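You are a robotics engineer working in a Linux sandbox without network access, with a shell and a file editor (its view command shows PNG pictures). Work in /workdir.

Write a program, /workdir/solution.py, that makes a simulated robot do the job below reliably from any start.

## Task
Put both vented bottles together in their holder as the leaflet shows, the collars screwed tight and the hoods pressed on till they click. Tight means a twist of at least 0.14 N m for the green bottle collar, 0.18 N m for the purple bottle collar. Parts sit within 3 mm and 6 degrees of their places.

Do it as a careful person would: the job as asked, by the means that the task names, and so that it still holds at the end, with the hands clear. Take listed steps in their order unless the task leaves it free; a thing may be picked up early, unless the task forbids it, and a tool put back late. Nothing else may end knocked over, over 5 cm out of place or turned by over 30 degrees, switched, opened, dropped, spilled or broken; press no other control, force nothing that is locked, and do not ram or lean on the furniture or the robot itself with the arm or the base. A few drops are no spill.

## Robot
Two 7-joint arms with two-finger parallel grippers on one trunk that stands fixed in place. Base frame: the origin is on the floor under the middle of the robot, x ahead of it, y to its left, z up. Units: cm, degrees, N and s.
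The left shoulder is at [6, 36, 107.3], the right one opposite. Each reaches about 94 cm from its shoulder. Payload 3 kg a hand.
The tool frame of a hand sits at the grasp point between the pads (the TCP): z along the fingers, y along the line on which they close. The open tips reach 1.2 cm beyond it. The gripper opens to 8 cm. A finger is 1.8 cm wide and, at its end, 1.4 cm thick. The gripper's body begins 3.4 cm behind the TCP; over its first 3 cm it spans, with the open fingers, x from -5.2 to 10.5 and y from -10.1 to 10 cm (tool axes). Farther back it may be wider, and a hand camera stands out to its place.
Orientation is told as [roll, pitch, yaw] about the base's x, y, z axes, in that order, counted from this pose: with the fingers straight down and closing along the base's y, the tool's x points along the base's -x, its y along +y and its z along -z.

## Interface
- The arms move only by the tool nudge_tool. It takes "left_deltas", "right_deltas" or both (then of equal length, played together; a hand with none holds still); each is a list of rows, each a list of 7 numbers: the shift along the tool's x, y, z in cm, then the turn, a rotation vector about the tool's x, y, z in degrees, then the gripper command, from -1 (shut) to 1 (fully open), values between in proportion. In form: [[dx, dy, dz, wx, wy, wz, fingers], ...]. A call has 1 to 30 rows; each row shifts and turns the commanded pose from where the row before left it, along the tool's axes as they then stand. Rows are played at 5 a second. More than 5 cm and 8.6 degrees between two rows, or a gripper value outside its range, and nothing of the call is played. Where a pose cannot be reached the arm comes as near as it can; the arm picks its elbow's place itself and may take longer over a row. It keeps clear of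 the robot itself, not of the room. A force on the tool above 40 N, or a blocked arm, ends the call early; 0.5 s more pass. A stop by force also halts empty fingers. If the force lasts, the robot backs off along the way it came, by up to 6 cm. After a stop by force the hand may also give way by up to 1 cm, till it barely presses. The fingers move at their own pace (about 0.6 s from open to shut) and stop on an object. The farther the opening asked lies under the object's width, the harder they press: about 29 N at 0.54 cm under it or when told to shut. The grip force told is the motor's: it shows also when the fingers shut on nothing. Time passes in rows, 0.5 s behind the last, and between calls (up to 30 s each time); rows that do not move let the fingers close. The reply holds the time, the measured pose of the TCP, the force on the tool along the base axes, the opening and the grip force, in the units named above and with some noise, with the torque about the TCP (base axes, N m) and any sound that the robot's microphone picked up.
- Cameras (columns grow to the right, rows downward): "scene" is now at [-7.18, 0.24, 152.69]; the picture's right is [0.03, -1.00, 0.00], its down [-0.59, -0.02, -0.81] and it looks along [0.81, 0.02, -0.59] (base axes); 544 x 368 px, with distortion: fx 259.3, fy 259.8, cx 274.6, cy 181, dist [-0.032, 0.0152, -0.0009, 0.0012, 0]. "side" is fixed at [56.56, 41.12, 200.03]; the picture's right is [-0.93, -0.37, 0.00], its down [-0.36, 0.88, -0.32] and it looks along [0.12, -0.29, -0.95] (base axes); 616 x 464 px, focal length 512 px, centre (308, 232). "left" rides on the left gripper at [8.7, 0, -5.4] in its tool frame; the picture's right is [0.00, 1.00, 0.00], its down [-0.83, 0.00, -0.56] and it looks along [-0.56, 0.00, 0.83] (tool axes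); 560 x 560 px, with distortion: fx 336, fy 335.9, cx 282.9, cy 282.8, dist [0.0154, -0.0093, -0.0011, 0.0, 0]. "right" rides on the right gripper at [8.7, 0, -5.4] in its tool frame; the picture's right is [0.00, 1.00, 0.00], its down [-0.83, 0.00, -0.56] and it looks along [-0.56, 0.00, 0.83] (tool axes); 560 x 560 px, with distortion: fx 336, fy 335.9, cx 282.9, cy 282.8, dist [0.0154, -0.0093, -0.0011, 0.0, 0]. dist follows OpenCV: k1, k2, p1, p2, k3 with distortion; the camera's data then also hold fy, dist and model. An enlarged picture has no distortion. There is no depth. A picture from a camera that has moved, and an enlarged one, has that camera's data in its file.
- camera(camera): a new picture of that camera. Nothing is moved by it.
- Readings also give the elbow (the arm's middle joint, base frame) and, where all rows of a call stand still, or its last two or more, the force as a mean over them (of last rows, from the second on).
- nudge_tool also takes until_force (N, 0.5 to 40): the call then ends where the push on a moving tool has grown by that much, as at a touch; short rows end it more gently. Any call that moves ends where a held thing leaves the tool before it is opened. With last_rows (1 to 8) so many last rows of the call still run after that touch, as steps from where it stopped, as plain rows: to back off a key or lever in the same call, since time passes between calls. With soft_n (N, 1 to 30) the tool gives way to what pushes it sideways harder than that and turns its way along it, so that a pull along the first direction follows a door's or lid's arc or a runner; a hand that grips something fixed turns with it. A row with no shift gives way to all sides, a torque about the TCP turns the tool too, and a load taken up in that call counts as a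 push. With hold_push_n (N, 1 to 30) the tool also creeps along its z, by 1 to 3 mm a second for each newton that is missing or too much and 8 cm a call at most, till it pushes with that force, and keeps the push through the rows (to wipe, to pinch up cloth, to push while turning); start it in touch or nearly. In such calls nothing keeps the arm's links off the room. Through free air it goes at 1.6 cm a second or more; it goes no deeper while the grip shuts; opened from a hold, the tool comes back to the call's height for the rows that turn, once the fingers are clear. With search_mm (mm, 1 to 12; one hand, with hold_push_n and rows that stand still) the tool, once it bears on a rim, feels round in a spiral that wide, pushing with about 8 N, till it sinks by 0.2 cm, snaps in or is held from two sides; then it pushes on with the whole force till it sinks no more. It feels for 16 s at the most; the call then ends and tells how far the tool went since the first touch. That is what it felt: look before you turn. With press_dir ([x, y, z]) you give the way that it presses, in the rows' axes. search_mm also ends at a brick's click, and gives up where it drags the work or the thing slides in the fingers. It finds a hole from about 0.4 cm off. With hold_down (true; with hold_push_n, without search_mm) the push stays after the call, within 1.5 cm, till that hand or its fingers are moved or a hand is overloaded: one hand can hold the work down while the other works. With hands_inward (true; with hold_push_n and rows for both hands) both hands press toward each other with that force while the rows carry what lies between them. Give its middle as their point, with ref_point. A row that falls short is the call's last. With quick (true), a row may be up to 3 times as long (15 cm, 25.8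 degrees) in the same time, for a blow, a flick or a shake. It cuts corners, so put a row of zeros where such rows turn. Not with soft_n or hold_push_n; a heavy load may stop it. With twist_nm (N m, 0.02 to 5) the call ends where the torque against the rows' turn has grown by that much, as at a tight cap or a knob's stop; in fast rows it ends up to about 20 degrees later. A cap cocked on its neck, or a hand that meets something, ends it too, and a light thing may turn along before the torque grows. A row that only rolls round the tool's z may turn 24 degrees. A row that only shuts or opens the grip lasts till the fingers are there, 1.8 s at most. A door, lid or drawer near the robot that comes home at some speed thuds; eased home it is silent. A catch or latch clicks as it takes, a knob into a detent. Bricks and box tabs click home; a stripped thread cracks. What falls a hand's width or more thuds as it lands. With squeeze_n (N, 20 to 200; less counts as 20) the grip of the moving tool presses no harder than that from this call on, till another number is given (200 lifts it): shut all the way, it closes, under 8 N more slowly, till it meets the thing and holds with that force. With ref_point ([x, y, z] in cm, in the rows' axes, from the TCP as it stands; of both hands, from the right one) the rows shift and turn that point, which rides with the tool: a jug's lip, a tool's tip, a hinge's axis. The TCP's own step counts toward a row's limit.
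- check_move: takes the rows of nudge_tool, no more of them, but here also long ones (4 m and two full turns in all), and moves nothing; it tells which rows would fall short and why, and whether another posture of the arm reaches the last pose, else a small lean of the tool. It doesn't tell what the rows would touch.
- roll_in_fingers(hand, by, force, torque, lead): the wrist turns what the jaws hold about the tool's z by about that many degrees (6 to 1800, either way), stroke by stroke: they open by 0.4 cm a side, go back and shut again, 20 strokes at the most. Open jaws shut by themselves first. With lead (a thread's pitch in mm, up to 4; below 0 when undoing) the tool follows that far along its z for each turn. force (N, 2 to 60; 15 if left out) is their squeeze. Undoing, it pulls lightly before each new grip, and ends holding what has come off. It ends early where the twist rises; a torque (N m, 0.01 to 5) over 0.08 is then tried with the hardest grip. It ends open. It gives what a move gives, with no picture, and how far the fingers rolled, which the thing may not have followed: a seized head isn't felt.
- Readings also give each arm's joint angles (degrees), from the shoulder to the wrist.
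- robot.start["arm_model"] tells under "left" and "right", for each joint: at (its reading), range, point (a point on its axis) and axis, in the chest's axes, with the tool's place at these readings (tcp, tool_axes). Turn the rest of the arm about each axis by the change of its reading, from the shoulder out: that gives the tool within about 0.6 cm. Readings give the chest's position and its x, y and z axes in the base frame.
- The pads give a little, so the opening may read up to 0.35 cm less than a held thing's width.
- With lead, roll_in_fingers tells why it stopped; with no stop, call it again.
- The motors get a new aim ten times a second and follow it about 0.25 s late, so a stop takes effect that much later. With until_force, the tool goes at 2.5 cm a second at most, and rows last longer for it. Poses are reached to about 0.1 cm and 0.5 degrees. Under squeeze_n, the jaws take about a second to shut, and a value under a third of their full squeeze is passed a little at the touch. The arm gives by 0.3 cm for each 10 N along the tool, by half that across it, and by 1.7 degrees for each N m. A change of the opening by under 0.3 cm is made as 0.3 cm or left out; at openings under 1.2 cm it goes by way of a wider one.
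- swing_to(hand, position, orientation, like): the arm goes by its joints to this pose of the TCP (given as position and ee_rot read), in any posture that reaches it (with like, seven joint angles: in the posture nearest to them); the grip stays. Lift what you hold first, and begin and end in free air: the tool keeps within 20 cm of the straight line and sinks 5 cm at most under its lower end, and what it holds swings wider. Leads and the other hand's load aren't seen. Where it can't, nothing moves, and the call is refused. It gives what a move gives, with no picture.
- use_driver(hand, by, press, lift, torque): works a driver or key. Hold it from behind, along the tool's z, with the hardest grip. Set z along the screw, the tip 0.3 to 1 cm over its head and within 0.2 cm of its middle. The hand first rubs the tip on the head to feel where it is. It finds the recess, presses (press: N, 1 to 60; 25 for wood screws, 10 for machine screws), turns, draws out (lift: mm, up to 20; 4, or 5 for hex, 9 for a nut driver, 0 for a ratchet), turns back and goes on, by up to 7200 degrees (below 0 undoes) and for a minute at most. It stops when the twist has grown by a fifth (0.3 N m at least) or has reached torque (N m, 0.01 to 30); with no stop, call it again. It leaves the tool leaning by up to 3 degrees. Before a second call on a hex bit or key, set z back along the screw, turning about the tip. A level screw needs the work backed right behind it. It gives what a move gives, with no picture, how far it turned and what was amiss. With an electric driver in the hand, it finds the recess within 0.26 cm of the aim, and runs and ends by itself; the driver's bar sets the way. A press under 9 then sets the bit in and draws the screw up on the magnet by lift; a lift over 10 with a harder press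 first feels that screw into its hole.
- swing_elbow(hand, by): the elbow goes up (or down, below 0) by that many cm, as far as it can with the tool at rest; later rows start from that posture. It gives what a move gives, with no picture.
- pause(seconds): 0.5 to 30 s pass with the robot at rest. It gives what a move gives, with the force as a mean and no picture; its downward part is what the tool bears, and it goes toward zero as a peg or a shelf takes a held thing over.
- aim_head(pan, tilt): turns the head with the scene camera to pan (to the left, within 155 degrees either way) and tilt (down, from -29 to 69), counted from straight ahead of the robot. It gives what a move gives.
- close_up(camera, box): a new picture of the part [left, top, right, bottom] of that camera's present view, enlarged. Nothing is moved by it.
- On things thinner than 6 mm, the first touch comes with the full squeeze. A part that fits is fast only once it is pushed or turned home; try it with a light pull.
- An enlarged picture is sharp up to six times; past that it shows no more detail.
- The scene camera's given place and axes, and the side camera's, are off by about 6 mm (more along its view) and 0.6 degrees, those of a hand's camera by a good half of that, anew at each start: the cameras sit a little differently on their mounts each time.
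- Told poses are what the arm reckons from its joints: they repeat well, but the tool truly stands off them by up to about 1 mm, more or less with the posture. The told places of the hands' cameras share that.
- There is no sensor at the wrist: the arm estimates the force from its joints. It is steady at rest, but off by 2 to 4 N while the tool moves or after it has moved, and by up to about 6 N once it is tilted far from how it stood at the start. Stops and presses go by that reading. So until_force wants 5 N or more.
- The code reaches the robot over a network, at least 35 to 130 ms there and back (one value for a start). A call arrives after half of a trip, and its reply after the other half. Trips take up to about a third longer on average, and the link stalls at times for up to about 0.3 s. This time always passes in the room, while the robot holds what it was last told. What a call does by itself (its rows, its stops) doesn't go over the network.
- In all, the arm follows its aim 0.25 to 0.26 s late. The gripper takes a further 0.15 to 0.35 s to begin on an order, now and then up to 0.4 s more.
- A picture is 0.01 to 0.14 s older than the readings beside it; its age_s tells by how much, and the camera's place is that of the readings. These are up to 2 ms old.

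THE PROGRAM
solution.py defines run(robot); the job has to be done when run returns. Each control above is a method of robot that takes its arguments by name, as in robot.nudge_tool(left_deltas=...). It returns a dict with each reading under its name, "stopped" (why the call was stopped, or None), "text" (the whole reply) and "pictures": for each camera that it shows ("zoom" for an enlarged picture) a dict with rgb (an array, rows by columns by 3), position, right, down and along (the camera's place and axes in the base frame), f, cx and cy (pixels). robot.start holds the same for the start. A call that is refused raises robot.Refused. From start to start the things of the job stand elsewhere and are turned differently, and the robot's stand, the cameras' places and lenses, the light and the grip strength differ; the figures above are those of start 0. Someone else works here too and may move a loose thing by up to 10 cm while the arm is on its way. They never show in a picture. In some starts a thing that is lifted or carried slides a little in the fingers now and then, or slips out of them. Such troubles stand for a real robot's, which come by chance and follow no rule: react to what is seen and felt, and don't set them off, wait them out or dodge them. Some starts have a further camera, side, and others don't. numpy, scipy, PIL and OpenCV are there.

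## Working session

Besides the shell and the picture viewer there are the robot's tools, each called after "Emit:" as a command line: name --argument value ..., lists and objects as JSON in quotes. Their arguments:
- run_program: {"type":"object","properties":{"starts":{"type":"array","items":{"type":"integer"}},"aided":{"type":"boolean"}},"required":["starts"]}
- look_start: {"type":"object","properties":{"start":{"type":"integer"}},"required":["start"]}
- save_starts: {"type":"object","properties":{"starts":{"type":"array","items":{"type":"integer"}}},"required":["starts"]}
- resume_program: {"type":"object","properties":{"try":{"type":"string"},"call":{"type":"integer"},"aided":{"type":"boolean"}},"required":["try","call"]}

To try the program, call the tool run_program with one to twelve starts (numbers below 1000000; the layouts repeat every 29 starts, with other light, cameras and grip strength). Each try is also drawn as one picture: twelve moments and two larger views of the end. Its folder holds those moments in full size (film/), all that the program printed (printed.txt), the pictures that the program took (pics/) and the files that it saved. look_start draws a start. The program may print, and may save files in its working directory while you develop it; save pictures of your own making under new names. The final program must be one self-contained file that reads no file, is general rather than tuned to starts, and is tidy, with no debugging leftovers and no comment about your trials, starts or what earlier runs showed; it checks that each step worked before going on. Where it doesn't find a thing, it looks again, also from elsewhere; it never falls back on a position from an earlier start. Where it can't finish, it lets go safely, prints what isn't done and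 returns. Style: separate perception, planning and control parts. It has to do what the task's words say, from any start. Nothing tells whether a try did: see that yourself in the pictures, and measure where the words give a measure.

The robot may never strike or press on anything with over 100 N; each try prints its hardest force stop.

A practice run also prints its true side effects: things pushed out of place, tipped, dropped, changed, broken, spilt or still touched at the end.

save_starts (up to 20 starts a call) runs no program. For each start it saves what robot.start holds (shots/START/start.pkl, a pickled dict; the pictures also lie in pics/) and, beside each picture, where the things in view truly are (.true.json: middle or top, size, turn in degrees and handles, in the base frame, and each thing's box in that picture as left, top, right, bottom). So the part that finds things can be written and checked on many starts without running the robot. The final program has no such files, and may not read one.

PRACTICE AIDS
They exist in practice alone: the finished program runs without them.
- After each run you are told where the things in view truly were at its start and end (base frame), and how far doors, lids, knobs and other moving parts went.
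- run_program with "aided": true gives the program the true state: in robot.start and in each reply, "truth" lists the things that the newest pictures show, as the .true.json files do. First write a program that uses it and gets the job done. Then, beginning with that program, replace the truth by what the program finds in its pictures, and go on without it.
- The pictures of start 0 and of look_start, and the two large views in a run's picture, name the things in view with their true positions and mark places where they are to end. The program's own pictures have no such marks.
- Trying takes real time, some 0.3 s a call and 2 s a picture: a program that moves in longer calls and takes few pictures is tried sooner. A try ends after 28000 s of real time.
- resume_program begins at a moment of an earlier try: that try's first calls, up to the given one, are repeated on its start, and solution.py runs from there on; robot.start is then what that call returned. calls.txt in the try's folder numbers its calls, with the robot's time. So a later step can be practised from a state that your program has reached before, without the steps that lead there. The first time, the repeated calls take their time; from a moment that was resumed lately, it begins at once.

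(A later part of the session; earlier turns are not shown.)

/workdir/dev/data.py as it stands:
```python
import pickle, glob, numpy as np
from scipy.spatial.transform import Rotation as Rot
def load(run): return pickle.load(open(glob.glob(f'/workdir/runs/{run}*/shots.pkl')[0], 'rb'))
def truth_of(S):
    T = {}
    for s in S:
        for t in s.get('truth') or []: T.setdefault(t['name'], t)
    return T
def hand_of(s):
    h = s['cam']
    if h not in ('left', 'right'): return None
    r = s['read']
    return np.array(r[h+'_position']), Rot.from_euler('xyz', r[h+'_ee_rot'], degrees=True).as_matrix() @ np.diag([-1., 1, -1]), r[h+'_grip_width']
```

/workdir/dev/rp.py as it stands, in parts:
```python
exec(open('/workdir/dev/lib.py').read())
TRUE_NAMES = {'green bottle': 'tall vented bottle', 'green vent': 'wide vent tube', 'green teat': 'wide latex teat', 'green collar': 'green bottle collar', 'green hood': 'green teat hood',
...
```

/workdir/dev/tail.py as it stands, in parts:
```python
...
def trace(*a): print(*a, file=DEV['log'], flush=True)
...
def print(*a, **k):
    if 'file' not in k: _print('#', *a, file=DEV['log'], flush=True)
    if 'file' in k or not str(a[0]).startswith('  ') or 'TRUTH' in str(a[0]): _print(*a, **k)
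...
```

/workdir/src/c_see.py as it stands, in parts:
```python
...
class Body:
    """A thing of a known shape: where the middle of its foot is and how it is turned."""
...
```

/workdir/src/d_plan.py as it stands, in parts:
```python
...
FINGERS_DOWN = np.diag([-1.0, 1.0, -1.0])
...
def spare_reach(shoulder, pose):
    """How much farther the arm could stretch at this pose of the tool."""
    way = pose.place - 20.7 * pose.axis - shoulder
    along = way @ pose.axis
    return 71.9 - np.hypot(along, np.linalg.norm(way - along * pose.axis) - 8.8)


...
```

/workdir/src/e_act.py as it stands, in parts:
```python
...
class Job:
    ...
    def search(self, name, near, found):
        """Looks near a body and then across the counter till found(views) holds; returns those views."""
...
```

```bash
cd /workdir; for s in 29 32 38 39; do echo "== $s"; grep -nE "^# (Trouble|plan|Not)" runs/046_start$s/trace.txt | head -9; done; n=$(grep -n "^# Trouble" runs/046_start32/trace.txt | head -1 | cut -d: -f1); sed -n "$((n-16)),$((n+14))p" runs/046_start32/trace.txt | cut -c1-230
```

```text
== 29
288:# plan left 25 turn 60 15 2.2
317:# Trouble: a pose was out of reach
330:# plan left 25 turn 60 15 2.2
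360:# Trouble: a pose was out of reach
373:# plan right 20 turn -5 15 2.2
379:# Trouble: a pose was out of reach
392:# plan left 25 turn 60 15 2.2
792:# plan right 25 turn 60 75 0.0
== 32
284:# plan left 20 turn 45 15 2.2
289:# Trouble: a pose was out of reach
306:# Trouble: the purple collar has shifted
635:# Trouble: the purple collar does not go in
981:# Trouble: the purple collar does not go in
1326:# Trouble: the purple collar does not go in
1671:# Trouble: the purple collar does not go in
1690:# Not done: purple collar, purple hood, green collar, green hood
== 38
195:# Trouble: the purple teat has been moved
322:# Trouble: the green teat does not sit in its place
368:# plan right 65 turn -65 15 2.2
775:# plan right -15 turn 10 60 0.0
982:# Trouble: the purple hood has shifted
== 39
286:# plan left 20 turn 45 15 0.0
788:# Trouble: the green collar does not go in
875:# Trouble: the left hand met something
946:# Trouble: the green bottle is not to be found
1013:# Trouble: the green bottle is not to be found
1081:# Trouble: the green bottle is not to be found
1148:# Trouble: the green bottle is not to be found
1217:# Trouble: the green bottle is not to be found
1222:# Not done: purple hood, green bottle, green vent, green teat, green collar, green hood
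     see_stack True err [0.17 0.05 0.06] tilt 1.5/0 q 0.71 0.0s
159 r 1  [80.05, -3.66, 109.5] [  0. -21.  40.] F [1.3, 0.8, 1.0] Tz -0.01 w 4.29 38.2 
160 r 5 {'until_force': 8} [80.01, -3.67, 105.46] [  0. -22.  40.] F [1.0, 1.3, 1.1] Tz 0.03 w 4.29 37.8 
161 r 7 {'until_force': 6} [80.04, -3.65, 103.69] [ -0. -22.  40.] F [2.0, 1.4, 2.5] Tz 0.14 w 4.29 38.3 
#    short -0.06 [2.  1.4 2.5]
162 r 1  [80.04, -3.63, 103.57] [ -0. -22.  40.] F [1.2, 0.9, 0.6] Tz 0.14 w 5.48 0.0 
163 r 2  [80.03, -3.68, 106.56] [ -0. -22.  40.] F [1.4, 0.8, -1.9] Tz 0.07 w 5.48 0.1 
164 camera {'camera': 'right'}
     see_stack True err [0.13 0.   0.15] tilt 1.7/0 q 0.74 0.0s
#    seated purple collar [ 0.15  0.14 -0.19] tilt 1.6
     see_seated purple collar True err [ 0.16  0.03 -0.09] tilt 0.2/0 yaw -169 bottle -74 z 101.6 q 0.65 0.1s
# plan left 20 turn 45 15 2.2
165 r 4  [80.24, -3.51, 112.49] [ -2. -16.  46.] F [1.7, -0.1, -0.2] Tz 0.06 w 5.48 0.2 
166 camera {'camera': 'right'}
     see_collar True err [ 0.16  0.02 -0.09] tilt 0.2/0 yaw -169 bottle -74 z 101.6 q 0.75 0.0s
167 r 6 {'until_force': 10} [80.19, -3.58, 112.37] [ -1. -13.  45.] F [2.2, 0.5, 0.7] Tz -0.06 w 5.48 0.0  right hand out of reach, approached as far as the arm can: row 1 (row 1: the arm is stretched; short by 0.1 cm and 3.0 degr
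# Trouble: a pose was out of reach
168 r 2  [80.24, -3.64, 112.5] [ -2. -15.  45.] F [1.4, 0.4, -0.2] Tz -0.03 w 5.48 0.1 
169 r 9  [63.62, 4.9, 114.3] [ -0. -10. -15.] F [2.3, -0.7, -0.6] Tz 0.07 w 5.48 0.1 
170 camera {'camera': 'right'}
171 r 7  [65.99, -3.09, 115.26] [ 0. -5. 25.] F [1.5, 0.6, 0.7] Tz 0.12 w 5.48 0.1 
172 camera {'camera': 'right'}
     see_holder False err [-0.05 -0.02  0.05] tilt 0.0/0 q 0.54 0.3s
     find_holder True err [-0.03 -0.16  0.05] tilt 0.0/0 q 0.08 2.7s
     see_stack True err [ 0.01 -0.05  0.21] tilt 1.7/0 q 0.64 0.0s
#    seated purple collar [ 0.66 -0.22 -0.48] tilt 1.4
     see_seated purple collar True err [ 0.53 -0.34 -0.3 ] tilt 2.5/0 yaw -169 bottle -74 z 101.6 q 0.68 0.0s
     see_stack True err [ 0.4  -0.09 -0.18] tilt 0.4/0 q 0.75 0.0s
#    seated green teat [-0.01 -0.06  0.11] tilt 0.3
     see_seated green teat True err [ 0.28 -0.12 -0.07] tilt 0.3/0 yaw 146 bottle -123 z 105.5 q 0.84 0.1s
173 r 5  [80.43, -4.06, 112.15] [ -2. -22.  41.] F [0.3, 0.0, -1.0] Tz 0.02 w 5.48 0.1 
```

```bash
cd /workdir && n=$(grep -n "^# Trouble" runs/046_start39/trace.txt | head -1 | cut -d: -f1); m=$(grep -n "see_again green collar" runs/046_start39/trace.txt | head -1 | cut -d: -f1); echo $n $m; sed -n "$((m)),$((m+48))p" runs/046_start39/trace.txt | cut -c1-210
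```

```text
788 610
     see_again green collar True err [-0.06 -0.06 -0.04] tilt 0.1/0 q 0.88 0.0s
384 l 12 {'until_force': 10} [75.83, 19.09, 96.36] [  0. -10. -35.] F [-0.4, 1.2, -0.1] Tz 0.2 w 6.48 0.1 
385 camera {'camera': 'left'}
     see_again green collar True err [-0.05 -0.04  0.01] tilt 0.0/0 q 0.90 0.1s
386 l 3 {'until_force': 10} [75.84, 19.08, 93.55] [  0. -10. -35.] F [0.5, 0.1, 1.4] Tz 0.19 w 6.48 0.0 
387 camera {'camera': 'left'}
     see_again green collar True err [-0.05 -0.06  0.02] tilt 0.1/0 q 0.93 0.1s
388 l 1 {'squeeze_n': 60} [75.84, 19.1, 93.56] [  0. -10. -35.] F [0.6, 0.1, 1.2] Tz 0.19 w 5.25 27.7 
389 l 2  [75.82, 19.13, 95.56] [  0. -10. -35.] F [0.3, 0.8, -0.6] Tz 0.13 w 5.25 28.0 
390 l 9  [71.4, 4.13, 113.69] [ -0. -10. -25.] F [0.8, 1.4, -1.6] Tz 0.04 w 5.25 27.6 
391 camera {'camera': 'left'}
     see_held green collar True err [-0.   -0.1   0.06] tilt 0.2/0 q 0.92 0.1s
     see_stack True err [-0.05 -0.15  0.01] tilt 0.3/0 q 0.73 0.0s
392 l 2  [71.49, 4.15, 112.59] [  0. -10. -25.] F [1.2, 0.7, 0.2] Tz 0.1 w 5.25 27.7 
393 camera {'camera': 'left'}
     see_held green collar True err [ 0.03 -0.03  0.05] tilt 0.4/0 q 0.91 0.1s
     see_stack True err [-0.02 -0.08  0.02] tilt 0.7/0 q 0.70 0.0s
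394 l 1  [71.49, 4.15, 112.58] [  0.  -9. -25.] F [0.7, 0.8, -0.2] Tz 0.12 w 5.25 28.4 
395 l 5 {'until_force': 8} [71.51, 4.19, 108.35] [  0.  -9. -25.] F [0.5, 0.6, 0.3] Tz 0.04 w 5.19 26.3 
396 l 7 {'until_force': 6} [71.51, 4.16, 107.44] [  0. -10. -25.] F [1.1, 0.6, 1.4] Tz 0.07 w 5.19 25.8 STOP stopped in row 6 (left hand): the force on the tool changed by as much as was asked; the c
397 l 4 {'until_force': 9} [71.56, 4.13, 107.43] [  0. -10. -25.] F [0.2, 0.6, 1.1] Tz -0.04 w 5.19 26.5 STOP stopped in row 4 (left hand): the force on the tool changed by as much as was asked; the c
#    short 0.72 [0.2 0.6 1.1]
#    TRUTH 398 tall vented bottle [71.5, 4.2, 98.6] -> [71.5, 4.2, 103.6] tilt 1 yaw -124->-123
#    TRUTH 398 wide vent tube [71.6, 4.1, 101.0] -> [71.6, 4.2, 106.1] tilt 1 yaw 157->157
#    TRUTH 398 wide latex teat [71.6, 4.1, 107.5] -> [71.6, 4.2, 112.6] tilt 1 yaw 144->145
398 l 4  [71.55, 4.19, 112.48] [  0.  -9. -25.] F [0.1, 1.1, -1.3] Tz 0.02 w 5.19 27.1 
399 camera {'camera': 'left'}
     see_held green collar True err [-0.06 -0.09 -0.01] tilt 0.6/1 q 0.62 0.4s
     see_stack False err [-0.02 -0.08 -5.08] tilt 0.7/1 q 0.08 0.1s
#    TRUTH 400 tall vented bottle [71.5, 4.2, 103.6] -> [63.7, -4.3, 105.4] tilt 0 yaw -123->-83
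#    TRUTH 400 wide vent tube [71.6, 4.2, 106.1] -> [63.8, -4.4, 107.9] tilt 0 yaw 157->-163
#    TRUTH 400 wide latex teat [71.6, 4.2, 112.6] -> [63.8, -4.4, 114.4] tilt 0 yaw 145->-175
400 l 6  [63.72, -4.4, 114.26] [  0. -10.  15.] F [1.0, 0.3, -1.0] Tz 0.19 w 5.19 26.2 
401 camera {'camera': 'left'}
#    TRUTH 402 tall vented bottle [63.7, -4.4, 105.4] -> [65.2, 3.7, 106.5] tilt 5 yaw -84->-123
#    TRUTH 402 wide vent tube [63.7, -4.4, 107.9] -> [65.5, 3.6, 108.9] tilt 5 yaw -163->157
#    TRUTH 402 wide latex teat [63.8, -4.4, 114.4] -> [66.0, 3.4, 115.4] tilt 5 yaw -175->145
402 l 7  [65.93, 3.42, 115.34] [ -0.  -5. -25.] F [-1.0, -0.8, -0.6] Tz 0.26 w 5.19 26.0 
403 camera {'camera': 'left'}
     see_holder False err [ 0.02 -0.11  0.07] tilt 0.0/0 q 0.32 0.3s
     find_holder False err [ 0.02 -0.11  0.07] tilt 0.0/0 q 0.00 1.3s
#    TRUTH 404 tall vented bottle [65.2, 3.7, 106.5] -> [62.9, -15.3, 105.4] tilt 5 yaw -123->-83
#    TRUTH 404 wide vent tube [65.5, 3.6, 108.9] -> [62.7, -15.4, 107.9] tilt 5 yaw 157->-163
#    TRUTH 404 wide latex teat [66.0, 3.4, 115.4] -> [62.2, -15.6, 114.4] tilt 5 yaw 145->-175
404 l 7  [62.07, -15.58, 114.24] [  0. -15.  15.] F [0.9, 1.0, 0.0] Tz 0.05 w 5.19 26.2 
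405 camera {'camera': 'left'}
#    TRUTH 406 tall vented bottle [62.8, -15.4, 105.4] -> [65.4, -7.1, 106.5] tilt 5 yaw -84->-124
#    TRUTH 406 wide vent tube [62.7, -15.5, 107.8] -> [65.6, -7.2, 109.0] tilt 5 yaw -163->157
#    TRUTH 406 wide latex teat [62.1, -15.6, 114.3] -> [66.1, -7.4, 115.5] tilt 5 yaw -175->144
```

```bash
cd /workdir && sed -n '304,317p;356,360p;374,379p' runs/046_start29/trace.txt | grep -v TRUTH | cut -c1-330; sed -n '306,322p' runs/046_start38/trace.txt | cut -c1-200; cat > /tmp/r.py <<'E'
exec(open('/workdir/dev/lib.py').read())
import re
for f in glob.glob('/workdir/runs/04[256]_*/trace.txt'):
    for l in open(f):
        if 'out of reach, app' in l:
            m = re.search(r'^\d+ (.) .*?\[([^\]]*)\] \[([^\]]*)\] F', l); p = np.array(eval(m[2])); r = np.array(m[3].split(), float)
            pose = Body(None, p, Rotation.from_euler('xyz', r, degrees=True).as_matrix() @ FINGERS_DOWN)
            print(f[14:25], m[1], p, r, 'spare %.2f' % spare_reach(np.array([6, 36 if m[1] == 'l' else -36, 107.3]), pose), l[l.index('row'):].strip()[:90])
E
python /tmp/r.py
```

```text
178 r 3  [77.22, -2.73, 105.66] [-0. -5. 60.] F [-0.3, 0.1, 0.2] Tz -0.15 w 4.26 38.5 
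179 l 19  [54.27, 0.95, 106.72] [  4. -58.  15.] F [1.5, 1.3, 0.3] Tz 0.18 w 6.86 0.0  left hand out of reach, approached as far as the arm can: row 11 (row 11: the arm would meet the other arm; short by 2.7 cm and 3.0 degrees)
180 l 1  [54.28, 0.98, 106.73] [  4. -58.  15.] F [1.5, 1.2, 0.4] Tz 0.19 w 6.86 0.0 
181 l 23  [54.28, 0.98, 106.73] [  4. -58.  15.] F [1.5, 1.2, 0.3] Tz 0.19 w 6.86 0.1  left hand out of reach, approached as far as the arm can: row 1 (row 1: the arm would meet the other arm; short by 2.8 cm and 3.0 degrees)
182 r 9 {'until_force': 6} [77.24, -2.83, 105.28] [-0. -5. 60.] F [0.8, 1.2, 0.4] Tz -0.02 w 4.26 38.9 STOP stopped in row 3 (left hand): the arm was blocked (arm near the other arm); the commanded 
183 r 8 {'until_force': 9} [77.24, -2.84, 105.25] [-0. -5. 60.] F [0.5, -0.5, 0.4] Tz 0.0 w 4.26 39.1 STOP stopped in row 2 (right hand): the arm was blocked (arm near the other arm); the commanded
184 r 1  [77.23, -2.84, 105.27] [-0. -5. 60.] F [0.5, -0.5, 1.0] Tz 0.0 w 5.46 0.0 
# Trouble: a pose was out of reach
205 r 9 {'until_force': 6} [77.04, -2.73, 103.53] [ 0. -5. 60.] F [-0.6, 0.2, 1.9] Tz 0.02 w 4.26 39.2 STOP stopped in row 9 (right hand): the force on the tool changed by as much as was asked; the 
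206 r 1  [77.04, -2.73, 103.53] [ 0. -5. 60.] F [-0.6, 0.1, 1.4] Tz 0.02 w 5.46 0.0 
# Trouble: a pose was out of reach
212 r 11  [47.82, -37.94, 118.2] [ -0. -15.  -0.] F [-0.3, 1.7, 1.6] Tz -0.06 w 5.46 0.2 
213 l 9  [77.0, -2.79, 112.21] [ -3. -16.  -4.] F [0.8, 0.5, -0.1] Tz 0.0 w 5.47 0.1 
214 camera {'camera': 'left'}
     see_collar True err [ 0.04  0.03 -0.03] tilt 0.5/0 yaw -85 bottle -69 z 101.6 q 0.91 0.0s
215 l 6 {'until_force': 10} [77.04, -2.8, 112.34] [ -1. -13.  -5.] F [1.0, 1.6, -0.2] Tz 0.0 w 5.47 0.0  left hand out of reach, approached as far as the arm can: row 1 (row 1: the arm is stretched; short by 0.1 cm and 3.0 degrees)
# Trouble: a pose was out of reach
     see_stack True err [ 0.26  0.1  -0.16] tilt 0.9/0 q 0.70 0.1s
170 l 2  [79.64, 8.0, 109.61] [  0. -20. -20.] F [0.4, -0.2, -0.1] Tz -0.04 w 2.88 2.4 
171 camera {'camera': 'left'}
     see_held green teat True err [-0.03  0.2   0.14] tilt 0.9/1 q 0.81 0.0s
     see_stack True err [ 0.22  0.09 -0.14] tilt 1.2/0 q 0.75 0.0s
172 l 1  [79.79, 8.03, 109.55] [ -0. -20. -20.] F [0.8, -0.7, -0.6] Tz 0.06 w 2.88 2.7 
173 l 1 {'until_force': 8} [79.81, 8.06, 108.92] [ -0. -20. -20.] F [0.9, 1.0, -0.3] Tz 0.14 w 2.88 2.4 
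174 l 7 {'until_force': 6} [79.72, 8.05, 107.29] [ -0. -20. -20.] F [0.7, 0.6, 3.1] Tz 0.02 w 2.92 3.1 
#    short 0.06 [0.7 0.6 3.1]
175 l 1  [79.71, 8.05, 107.28] [ -0. -20. -20.] F [1.9, 0.0, -2.0] Tz 0.09 w 4.43 0.0 
176 l 2  [79.74, 8.01, 109.98] [ -0. -20. -20.] F [1.7, 0.6, -0.7] Tz 0.02 w 4.43 0.1 
177 l 1  [79.71, 8.03, 110.29] [ -0. -20. -20.] F [1.3, 0.5, -1.1] Tz -0.09 w 4.43 0.1 
178 camera {'camera': 'left'}
     see_stack True err [ 0.17  0.1  -0.09] tilt 1.2/0 q 0.75 0.1s
#    seated green teat [-0.15  0.1   0.24] tilt 7.6
     see_seated green teat True err [-0.11  0.15  0.15] tilt 6.4/0 yaw 145 bottle -120 z 105.5 q 0.61 0.1s
# Trouble: the green teat does not sit in its place
046_start32 r [ 80.19  -3.58 112.37] [ -1. -13.  45.] spare 0.08 row 1 (row 1: the arm is stretched; short by 0.1 cm and 3.0 degrees)
042_start4/ r [ 78.19  -0.57 112.2 ] [ -1. -12.  54.] spare 0.13 row 7 (row 7: the arm is stretched; short by 0.1 cm and 6.0 degrees)
042_start4/ r [ 78.11  -0.54 112.22] [ -1. -12.  54.] spare 0.18 row 2 (row 2: the arm is stretched; short by 0.2 cm and 4.0 degrees)
042_start4/ r [ 78.03  -0.63 112.2 ] [  0. -11.  47.] spare -0.01 row 3 (row 3: the arm is stretched; short by 0.3 cm and 7.0 degrees)
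042_start7/ r [ 75.51  -0.89 112.36] [-0. -5. 45.] spare 0.04 row 7 (row 7: the arm is stretched; short by 0.0 cm and 7.0 degrees)
042_start7/ r [ 75.43  -0.9  112.5 ] [-1. -5. 45.] spare 0.18 row 2 (row 2: the arm is stretched; short by 0.1 cm and 7.0 degrees)
042_start9/ r [ 77.7   -2.29 112.35] [-0. -8. 45.] spare -0.16 row 6 (row 6: the arm is stretched; short by 0.0 cm and 6.0 degrees)
042_start9/ r [ 77.66  -2.38 112.34] [-0. -8. 45.] spare -0.08 row 2 (row 2: the arm is stretched; short by 0.1 cm and 6.0 degrees)
042_start9/ r [ 77.4   -2.46 112.41] [-0. -7. 41.] spare -0.16 row 2 (row 2: the arm is stretched; short by 0.3 cm and 4.0 degrees)
046_start29 l [ 54.27   0.95 106.72] [  4. -58.  15.] spare 27.72 row 11 (row 11: the arm would meet the other arm; short by 2.7 cm and 3.0 degrees)
046_start29 l [ 54.28   0.98 106.73] [  4. -58.  15.] spare 27.74 row 1 (row 1: the arm would meet the other arm; short by 2.8 cm and 3.0 degrees)
046_start29 l [ 54.28   1.   106.74] [  4. -58.  15.] spare 27.75 row 1 (row 1: the arm would meet the other arm; short by 3.6 cm and 4.0 degrees)
046_start29 l [ 54.28   1.   106.74] [  4. -58.  15.] spare 27.75 row 1 (row 1: the arm would meet the other arm; short by 2.8 cm and 3.0 degrees)
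046_start29 l [ 77.04  -2.8  112.34] [ -1. -13.  -5.] spare 0.05 row 1 (row 1: the arm is stretched; short by 0.1 cm and 3.0 degrees)
```

```bash
cd /workdir && wc -l src/*.py dev/tail.py && cat src/e_act.py
```

```text
   53 src/a_head.py
  291 src/b_model.py
  603 src/c_see.py
  269 src/d_plan.py
  529 src/e_act.py
   77 dev/tail.py
 1822 total
# ----------------------------------------------------------------------------
# Control
# ----------------------------------------------------------------------------

MOST_TRIES = 6
MOST_TURN = 1000
TEAT_SQUASH = 0.895
GENTLE, FIRM = 22, 40


def proves(twists, least):
    """Whether the latest of these noisy readings show beyond doubt a twist of at least this much."""
    return any(np.mean(twists[-count:]) > least + 0.05 + 0.35 / count ** 0.5 for count in range(4, len(twists) + 1))


class Link:
    """The robot's latest readings and the clicks that it has heard."""

    def __init__(self, robot):
        self.robot, self.readings, self.clicks = robot, robot.start, 0

    def nudge(self, **arguments):
        try:
            self.readings = self.robot.nudge_tool(**arguments)
        except self.robot.Refused as refusal:
            raise Trouble(f"a move was refused: {refusal}") from refusal
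        self.clicks += any(line.startswith("heard") and "snap" in line for line in self.readings["text"].splitlines())
        return self.readings


class Arm:
    """One arm with its gripper and camera."""

    def __init__(self, link, side):
        self.link, self.side = link, side
        self.sign = 1 if side == "left" else -1
        start = link.readings
        self.mount = Mount(start["pictures"][side])
        chest = np.array(start["chest axes"], float).T
        self.shoulder = np.array(start["chest position"]) + chest @ start["arm_model"][side]["point"][0]
        self.fingers = 1.0
        self.load = None
        self.working = self.calibrated = False

    def reading(self, name):
        return np.array(self.link.readings[f"{self.side}_{name}"], float)

    @property
    def pose(self):
        axes = Rotation.from_euler("xyz", self.reading("ee_rot"), degrees=True).as_matrix() @ FINGERS_DOWN
        return Body(None, self.reading("position"), axes)

    @property
    def opening(self):
        return float(self.reading("grip_width"))

    def play(self, rows, **options):
        """Plays rows of shift and turn with the fingers as they are; returns why it stopped, if it did."""
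        before = self.pose
        rows = [[*map(float, row), self.fingers] for row in rows]
        reply = self.link.nudge(**{f"{self.side}_deltas": rows}, **options)
        if self.load is not None:
            self.load.body = self.load.body.carried(before, self.pose)
        if "out of reach" in reply["text"]:
            raise Trouble("a pose was out of reach")
        return reply["stopped"]

    def move(self, *poses, step=4.0, **options):
        """Goes through the poses in straight lines; returns why it stopped, if it did."""
        rows, now = [], self.pose
        for pose in poses:
            turn = Rotation.from_matrix(now.axes.T @ pose.axes).as_rotvec()
            count = int(max(np.linalg.norm(pose.place - now.place) / step, np.degrees(np.linalg.norm(turn)) / 8)) + 1
            for i in range(count):
                axes = now.axes @ turned(turn * i / count)
                rows.append([*((pose.place - now.place) @ axes / count), *np.degrees(turn / count)])
            now = pose
        for first in range(0, len(rows), 30):
            stopped = self.play(rows[first:first + 30], **options)
            if stopped:
                return stopped
        return None

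    def go(self, *poses, within=0.3, **options):
        """Goes through the poses and ends within this distance of the last."""
        goal = poses[-1]
        for _ in range(5):
            stopped = self.move(*poses, **options)
            self.check_load()
            if stopped and "held thing" not in stopped:
                raise Trouble(f"the {self.side} hand met something")
            now = self.pose
            askew = Rotation.from_matrix(now.axes.T @ goal.axes).magnitude()
            if max(np.linalg.norm(now.place - goal.place), 8 * askew) < within:
                return
            poses = [raised_to(goal, now.place[2]), goal] if stopped else [goal]
        if np.linalg.norm(now.place - goal.place) > within + 0.3:
            raise Trouble(f"the {self.side} hand does not get there")

    def rest(self):
        self.play(np.zeros((2, 6)))

    def holds(self, part):
        return self.reading("gripper_force") > 0.9 and 0.5 * part.width < self.opening < part.width + 0.4

    def check_load(self):
        part = self.load
        if part is not None and not self.holds(part):
            self.rest()
            if not self.holds(part):
                self.load = None
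                raise Lost(f"the {part.name} slipped out of the fingers")

    def open_to(self, width, **options):
        self.fingers = float(np.clip(width / 4 - 1, -1, 1))
        self.play(np.zeros((1, 6)), **options)

    def pinch(self, width):
        """Shuts the fingers on a soft thing to this width and waits till they hold it steadily."""
        self.open_to(width, squeeze_n=200)
        calm = 0
        for _ in range(12):
            self.rest()
            calm = calm + 1 if abs(self.opening - width) < 0.15 and self.reading("gripper_force") < 8 else 0
            if calm == 2:
                return
        raise Trouble(f"the {self.side} fingers do not come to rest")

    def turn(self, angle, sink=0.0, **options):
        """Turns clockwise about the upright through the pads while sinking; returns by how much it turned."""
        first, count = self.pose, int(angle / 5) + 1
        down = -UP @ first.axes / count
        self.play([[*(down * sink), *(down * angle)]] * count + [np.zeros(6)] * 2, ref_point=PAD.tolist(), **options)
        return bearing(heading(first)) - bearing(heading(self.pose))

    def twist(self, point):
        """The torque on the tool about the upright through a point."""
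        lever = (self.pose.place - point) / 100
        return self.reading("ft_torque")[2] + np.cross(lever, self.reading("wrist_force"))[2]

    def look(self):
        picture = self.link.robot.camera(camera=self.side)["pictures"][self.side]
        return View(picture, self.mount, (self.pose, self.opening))


class Job:
    """Carries out the leaflet's steps."""

    def __init__(self, robot):
        self.world = World()
        self.planner = Planner(self.world)
        self.link = Link(robot)
        self.arms = [Arm(self.link, "left"), Arm(self.link, "right")]

    # Getting about

    def travel_height(self, arm):
        """The tool's height at which it and its load pass over everything."""
        if arm.load is None:
            return self.world.top() + 2.8
        hangs = max(arm.pose.place[2] - arm.load.body.place[2], 1.3)
        return self.world.top(arm.load.body) + 2.0 + hangs

    def pass_over(self, arm, pose, **options):
        """Goes up and over everything to a pose, or to above it if it is low."""
        height = self.travel_height(arm)
        arm.go(*(in_reach(arm.shoulder, raised_to(end, height)) for end in (arm.pose, pose)), **options)

    def travel(self, arm, pose, **options):
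        """Passes over to a pose once the other arm has made way."""
        for other in self.arms:
            if other is not arm and other.working:
                self.park(other)
        arm.working = True
        self.pass_over(arm, pose, **options)

    def resting_pose(self, arm):
        return Body(None, [48, 38 * arm.sign, self.world.counter + 27], attitude(0, 15))

    def park(self, arm):
        self.pass_over(arm, self.resting_pose(arm), within=1.0)
        arm.working = False

    def look_from(self, arm, target, yaw, lean, distance):
        pose = self.planner.viewpoint(arm, np.array(target, float), yaw, lean, distance, self.travel_height(arm))
        self.travel(arm, pose, within=0.2)
        return arm.look()

    # Finding things

    def survey(self, arm):
        """Finds the things on one side, and how that hand's camera sits."""
        world = self.world
        for y in (24, 34, 14):
            views = [self.look_from(arm, (73, y * arm.sign, world.counter + 5), 0, 0, 34)]
            near = [part for part in world.find_loose(views) if part.body.place[1] * arm.sign > 0]
            marks = [part.body for part in near if part.kind in ("teat", "collar", "hood")]
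            if len(marks) > 1:
                break
        else:
            raise Trouble(f"too few parts show on the {arm.side}")
        middle = np.mean([body.place for body in marks], 0) + 4 * UP
        for yaw, lean in ((-55, 5), (-15, 28), (45, 15), (10, -12)):
            views.append(self.look_from(arm, middle, yaw * arm.sign, lean, 31))
        world.counter += calibrate(marks, views, world.bodies(*marks)).moved[-1]
        arm.calibrated = True
        for part in near:
            part.sureness = GOOD
        for part in world.find_loose(views):
            if part.kind == "vent" and part.body.place[1] * arm.sign > 0:
                world.find_rack(part.kit, views)
        world.find_holder(views)

    def search(self, name, near, found):
        """Looks near a body and then across the counter till found(views) holds; returns those views."""
        first = 0 if near is None else near.place[1]
        for y in (first, *sorted((-36, -12, 12, 36), key=lambda y: abs(y - first))):
            arm = max(self.arms, key=lambda arm: (arm.load is not None, abs(y) < 9 and arm.working, arm.sign * y))
            if arm.sign * y > -15:
                spot = (76, y, self.world.counter + 4)
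                views = [self.look_from(arm, spot, yaw * arm.sign, lean, 32) for yaw, lean in ((15, 10), (-25, 5))]
                if found(views):
                    return views
        raise Trouble(f"the {name} is not to be found")

    def find_holder(self):
        """Looks for the holder; returns the views that show it."""
        world = self.world

        def found(views):
            return world.holder is not None and world.see_holder(views[-1], SURE) or world.find_holder(views)

        return self.search("holder", world.holder, found)

    def find_part(self, part):
        """Looks for a loose part, and anew at the things round it."""
        world = self.world

        def found(views):
            world.find_rack(part.kit, views)
            world.find_loose(views)
            return part.body is not None

        self.search(part.name, part.kit.rack, found)

    def take_stock(self):
        """Sees again where the holder is, what tops each stack and whether the part at work is on one."""
        world = self.world
        at_work, views = world.next_part(), self.find_holder()
        for kit in world.kits:
            for part in reversed(kit.parts):
                if part.placed or part is at_work:
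                    if any(world.see_seated(part, view, FAINT if part.placed else GOOD) for view in views):
                        break
                    part.mislay()

    # Taking and setting down

    def take(self, part):
        """Grips a part where it stands and lifts it; returns the arm."""
        world = self.world
        arm, pose = self.planner.pick(self.arms, part)
        back = -0.4 * max(self.travel_height(arm) - pose.place[2] - 8, 0) * unit(-pose.axes[:, 0] * [1, 1, 0])
        arm.fingers = min((part.width + ROOM) / 4 - 1, 1)
        self.travel(arm, shifted(pose, back), within=0.2)
        over = part.shape.height - part.hold + 2.5
        for lift in (over, 0.0, 0.0):
            old = part.body
            if not world.see_again(part, arm.look()):
                raise Trouble(f"the {part.name} has been moved")
            pose = tool_at(part.body.at(part.hold), pose.axes)
            if np.linalg.norm(part.body.place - old.place) > 0.5:
                raise Trouble(f"the {part.name} has shifted")
            if np.linalg.norm(arm.pose.place - pose.place) < 0.12:
                break
            goal = shifted(pose, lift * UP)
            arm.go(raised_to(goal, arm.pose.place[2]), goal, within=0.1, step=2.0, until_force=10)
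        self.grip(arm, part)
        part.home, part.taken = part.body, arm.pose
        part.body = Body(part.held_shape, part.body.place, part.body.axes)
        arm.load = part
        arm.go(shifted(arm.pose, (part.clear + 0.8 if part.kind == "vent" else 2.0) * UP), step=1.5)
        return arm

    def grip(self, arm, part):
        if part.kind == "teat":
            arm.pinch(TEAT_SQUASH * part.width)
        else:
            arm.open_to(0, squeeze_n=60 if part.kind == "collar" else 25)
        if not arm.holds(part):
            raise Trouble(f"the fingers did not shut on the {part.name}")

    def let_go(self, arm, part):
        arm.load = None
        arm.open_to(part.width + ROOM)
        part.body = part.body.reshaped(part.shape)

    def lower(self, arm, pose):
        """Goes straight down to a pose and a little past it till the load bears; returns how far short it ends."""
        for force in (6, 9):
            stopped = arm.move(shifted(pose, -0.25 * UP), step=0.3, until_force=force)
            short = arm.pose.place[2] - pose.place[2]
            if not stopped or short < 0.3:
                break
        return short

    def set_in(self, arm, part):
        """Carries a held part over its place, lines it up by sight and sets it in."""
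        world, planner = self.world, self.planner
        hover = (part.clear + 1.0) * UP
        pose = None
        for _ in range(7):
            if pose is None:
                pose = planner.put(arm, part, world.seat(part), world.stack(part.kit))
                self.travel(arm, shifted(pose, hover), within=0.2)
            view = arm.look()
            if not world.see_held(part, view):
                raise Trouble(f"the {part.name} does not show in the hand")
            if not world.see_seat(part, view):
                self.find_holder()
                pose = None
                continue
            pose = planner.bring(arm.pose, part, world.seat(part), pose.axes)
            goal = shifted(pose, hover)
            if np.linalg.norm(arm.pose.place - goal.place) > 0.5:
                arm.go(raised_to(goal, arm.pose.place[2]), goal, within=0.1, step=2.0)
                continue
            near = shifted(pose, min(part.clear + 0.4, 3.3 if part.kind == "bottle" else 1.7) * UP)
            arm.go(raised_to(near, arm.pose.place[2]), within=0.1)
            short = np.inf if arm.move(near, step=1.0, until_force=8) else self.lower(arm, pose)
            print("   short %.2f" % short, arm.reading("wrist_force"))
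            if short < 0.4:
                return
            arm.go(goal, within=0.1, step=1.5)
        raise Trouble(f"the {part.name} does not go in")

    def check_seated(self, arm, part):
        """Backs off from a part that has been let go and sees that it sits in its place."""
        arm.go(shifted(arm.pose, 3.0 * UP), within=0.2, step=2.0)
        if not (self.world.see_seated(part, arm.look()) and part.placed):
            raise Trouble(f"the {part.name} does not sit in its place")

    def place(self, part):
        """Takes a part, sets it in its place and sees that it sits there."""
        if part.body is None:
            self.find_part(part)
        part.turned = 0.0
        arm = self.take(part)
        clicks = self.link.clicks
        self.set_in(arm, part)
        self.let_go(arm, part)
        part.fastened = part.kind == "hood" and self.link.clicks > clicks
        self.check_seated(arm, part)

    def put_back(self, arm):
        """Sets what a hand holds down where it came from."""
        part = arm.load
        pose = in_reach(arm.shoulder, self.planner.bring(arm.pose, part, part.home, part.taken.axes))
        self.travel(arm, shifted(pose, (part.clear + 1.0) * UP), within=0.1)
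        arm.move(shifted(pose, UP), step=1.0, until_force=8)
        self.lower(arm, shifted(pose, -0.5 * UP))
        self.let_go(arm, part)

    # Screwing and pressing

    def press_home(self, hood):
        """Presses on a hood with the shut fingertips till it clicks."""
        arm, pose = self.planner.pressing(self.arms, hood)
        self.travel(arm, pose, within=0.2)
        arm.open_to(0, squeeze_n=20)
        arm.go(shifted(pose, 0.5 * UP), within=0.1, step=1.5, until_force=10)
        clicks, idle = self.link.clicks, arm.reading("wrist_force")[2]
        for row in range(12):
            arm.play([[*(-0.25 * UP @ arm.pose.axes), 0, 0, 0]])
            print("   press %.2f" % (arm.pose.place[2] - pose.place[2]), arm.reading("wrist_force"), self.link.clicks - clicks)
            if self.link.clicks > clicks or arm.reading("wrist_force")[2] - idle > 31:
                break
        hood.fastened = self.link.clicks > clicks
        arm.go(shifted(pose, 1.0 * UP), step=1.0)
        arm.open_to(hood.width + ROOM)
        self.check_seated(arm, hood)
        if not hood.fastened:
            raise Trouble(f"the {hood.name} has not clicked")

    def centre_on(self, arm, collar, axes, lift):
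        """Lines up the open hand by sight with a collar on its bottle, this high above the grip."""
        for _ in range(2):
            if not self.world.see_collar(collar, arm.look()):
                raise Trouble(f"the {collar.name} is not where it was")
            goal = tool_at(collar.kit.turning_point() + lift * UP, axes)
            if np.linalg.norm(arm.pose.place - goal.place) > 0.1:
                arm.go(raised_to(goal, arm.pose.place[2]), goal, within=0.1, step=1.5, until_force=10)

    @contextmanager
    def raising(self, plan, collar):
        """The turning hand holds a bottle raised by its collar; afterwards it sets it down and opens."""
        arm = plan.turner
        lowest = arm.pose.place[2]
        try:
            if plan.lift:
                self.grip(arm, collar)
                arm.go(shifted(arm.pose, plan.lift * UP), within=0.1, step=1.0)
            yield
        finally:
            if plan.lift and arm.holds(collar):
                self.lower(arm, shifted(arm.pose, (lowest - arm.pose.place[2]) * UP))
            arm.open_to(collar.width + ROOM)

    @contextmanager
    def steadying(self, plan, bottle):
        """The steadying hand comes in from the front and holds a bottle; afterwards it leaves the same way."""
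        arm, held = plan.steady, beside(bottle.body, plan.held.place[2], plan.held.axes)
        wide = 2 * (bottle.shape.radius + ROOM)
        try:
            arm.fingers = wide / 4 - 1
            arm.go(*way_in(held), within=0.2)
            arm.go(held, within=0.1, step=1.5, until_force=8)
            arm.open_to(0, squeeze_n=FIRM)
            if abs(arm.opening - 2 * bottle.shape.radius) > 0.6:
                raise Trouble(f"the fingers did not shut on the {bottle.name}")
            yield
        finally:
            arm.open_to(wide)
            behind = [pose for pose in way_in(held)[::-1] if (pose.place - arm.pose.place) @ heading(held) < 0]
            arm.go(*behind, self.resting_pose(arm), within=1.0, step=3.0)

    @staticmethod
    def twist(plan, collar):
        """The twist on a collar: the mean of what both hands feel."""
        point = collar.kit.turning_point()
        return (plan.turner.twist(point) - plan.steady.twist(point)) / 2

    def wind_down(self, plan, collar):
        """Turns a collar down its thread in quick strokes, and then in small steps till it is tight."""
        arm, start = plan.turner, plan.turner.pose
        idle, twists, most = [], [], max(MOST_TURN, collar.turned + 200)
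        while collar.turned < most:
            arm.open_to(collar.width + ROOM)
            arm.go(start, within=0.15, step=2.0)
            idle.append(self.twist(plan, collar))
            to_run = THREAD - 15 - collar.turned
            arm.open_to(0, squeeze_n=GENTLE if to_run > 5 else FIRM)
            if abs(arm.opening - collar.width) > 0.5:
                raise Trouble(f"the fingers did not shut on the {collar.name}")
            if to_run > 5:
                collar.turned += arm.turn(min(plan.angle, to_run), sink=0.15, twist_nm=0.45)
                continue
            for _ in range(plan.angle // 2):
                collar.turned += arm.turn(2)
                twists.append(self.twist(plan, collar) - np.median(idle))
                print("   twist %d %.2f" % (collar.turned, twists[-1]))
                if collar.turned > THREAD and proves(twists, collar.kit.tight):
                    return
                if twists[-1] > 0.5:
                    break
        raise Trouble(f"the {collar.name} does not get tight")

    def screw(self, collar):
        """Screws a collar tight with one hand while the other holds its bottle."""
        kit = collar.kit
        plan = self.planner.screwing(self.arms, collar, kit.tried)
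        kit.tried.append(plan)
        arm = plan.turner
        print("plan", plan.steady.side, "%.0f" % bearing(heading(plan.held)), "turn %.0f" % bearing(heading(Body(None, UP, plan.axes))), plan.angle, plan.lift)
        arm.fingers = (collar.width + ROOM) / 4 - 1
        self.travel(arm, tool_at(kit.turning_point(), plan.axes), within=0.2)
        self.centre_on(arm, collar, plan.axes, 2.2)
        self.centre_on(arm, collar, plan.axes, 0.0)
        with self.raising(plan, collar), self.steadying(plan, kit.bottle):
            self.wind_down(plan, collar)
            collar.fastened = True
        self.check_seated(arm, collar)

    # The whole job

    def free(self, arm):
        """Empties a hand and raises it."""
        if arm.load is not None:
            self.put_back(arm)
        elif arm.reading("gripper_force") > 0.9 and arm.opening > 0.5:
            arm.open_to(arm.opening + ROOM)
        self.pass_over(arm, arm.pose)

    def go_on(self, upset):
        """Does the steps that are left; after an upset it first frees the hands and takes stock."""
        for arm in self.arms:
            if arm.working:
                self.free(arm)
        for arm in self.arms:
            if not arm.calibrated:
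                self.survey(arm)
        if upset or self.world.holder is None:
            self.take_stock()
        while part := self.world.next_part():
            if not part.placed:
                self.place(part)
            elif part.kind == "collar":
                self.screw(part)
            else:
                self.press_home(part)

    def work(self):
        """Goes on till all is done or one part has given too much trouble."""
        troubles = Counter()
        while max(troubles.values(), default=0) < MOST_TRIES:
            try:
                return self.go_on(upset=bool(troubles))
            except Trouble as trouble:
                print("Trouble:", trouble)
                troubles[self.world.next_part()] += 1

    def stand_back(self):
        """Lets go of anything still held, once that rests on something, and clears the hands away."""
        for arm in sorted(self.arms, key=lambda arm: not arm.working):
            with suppress(Trouble):
                self.free(arm)
            with suppress(Trouble):
                if arm.load is not None:
                    self.lower(arm, shifted(arm.pose, (self.world.counter + 1.5 - arm.pose.place[2]) * UP))
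                    self.let_go(arm, arm.load)
                self.park(arm)


def run(robot):
    job = Job(robot)
    job.work()
    job.stand_back()
    undone = [part.name for part in job.world.parts if not part.done]
    print("Not done: " + ", ".join(undone) if undone else "Both bottles are together.")
```

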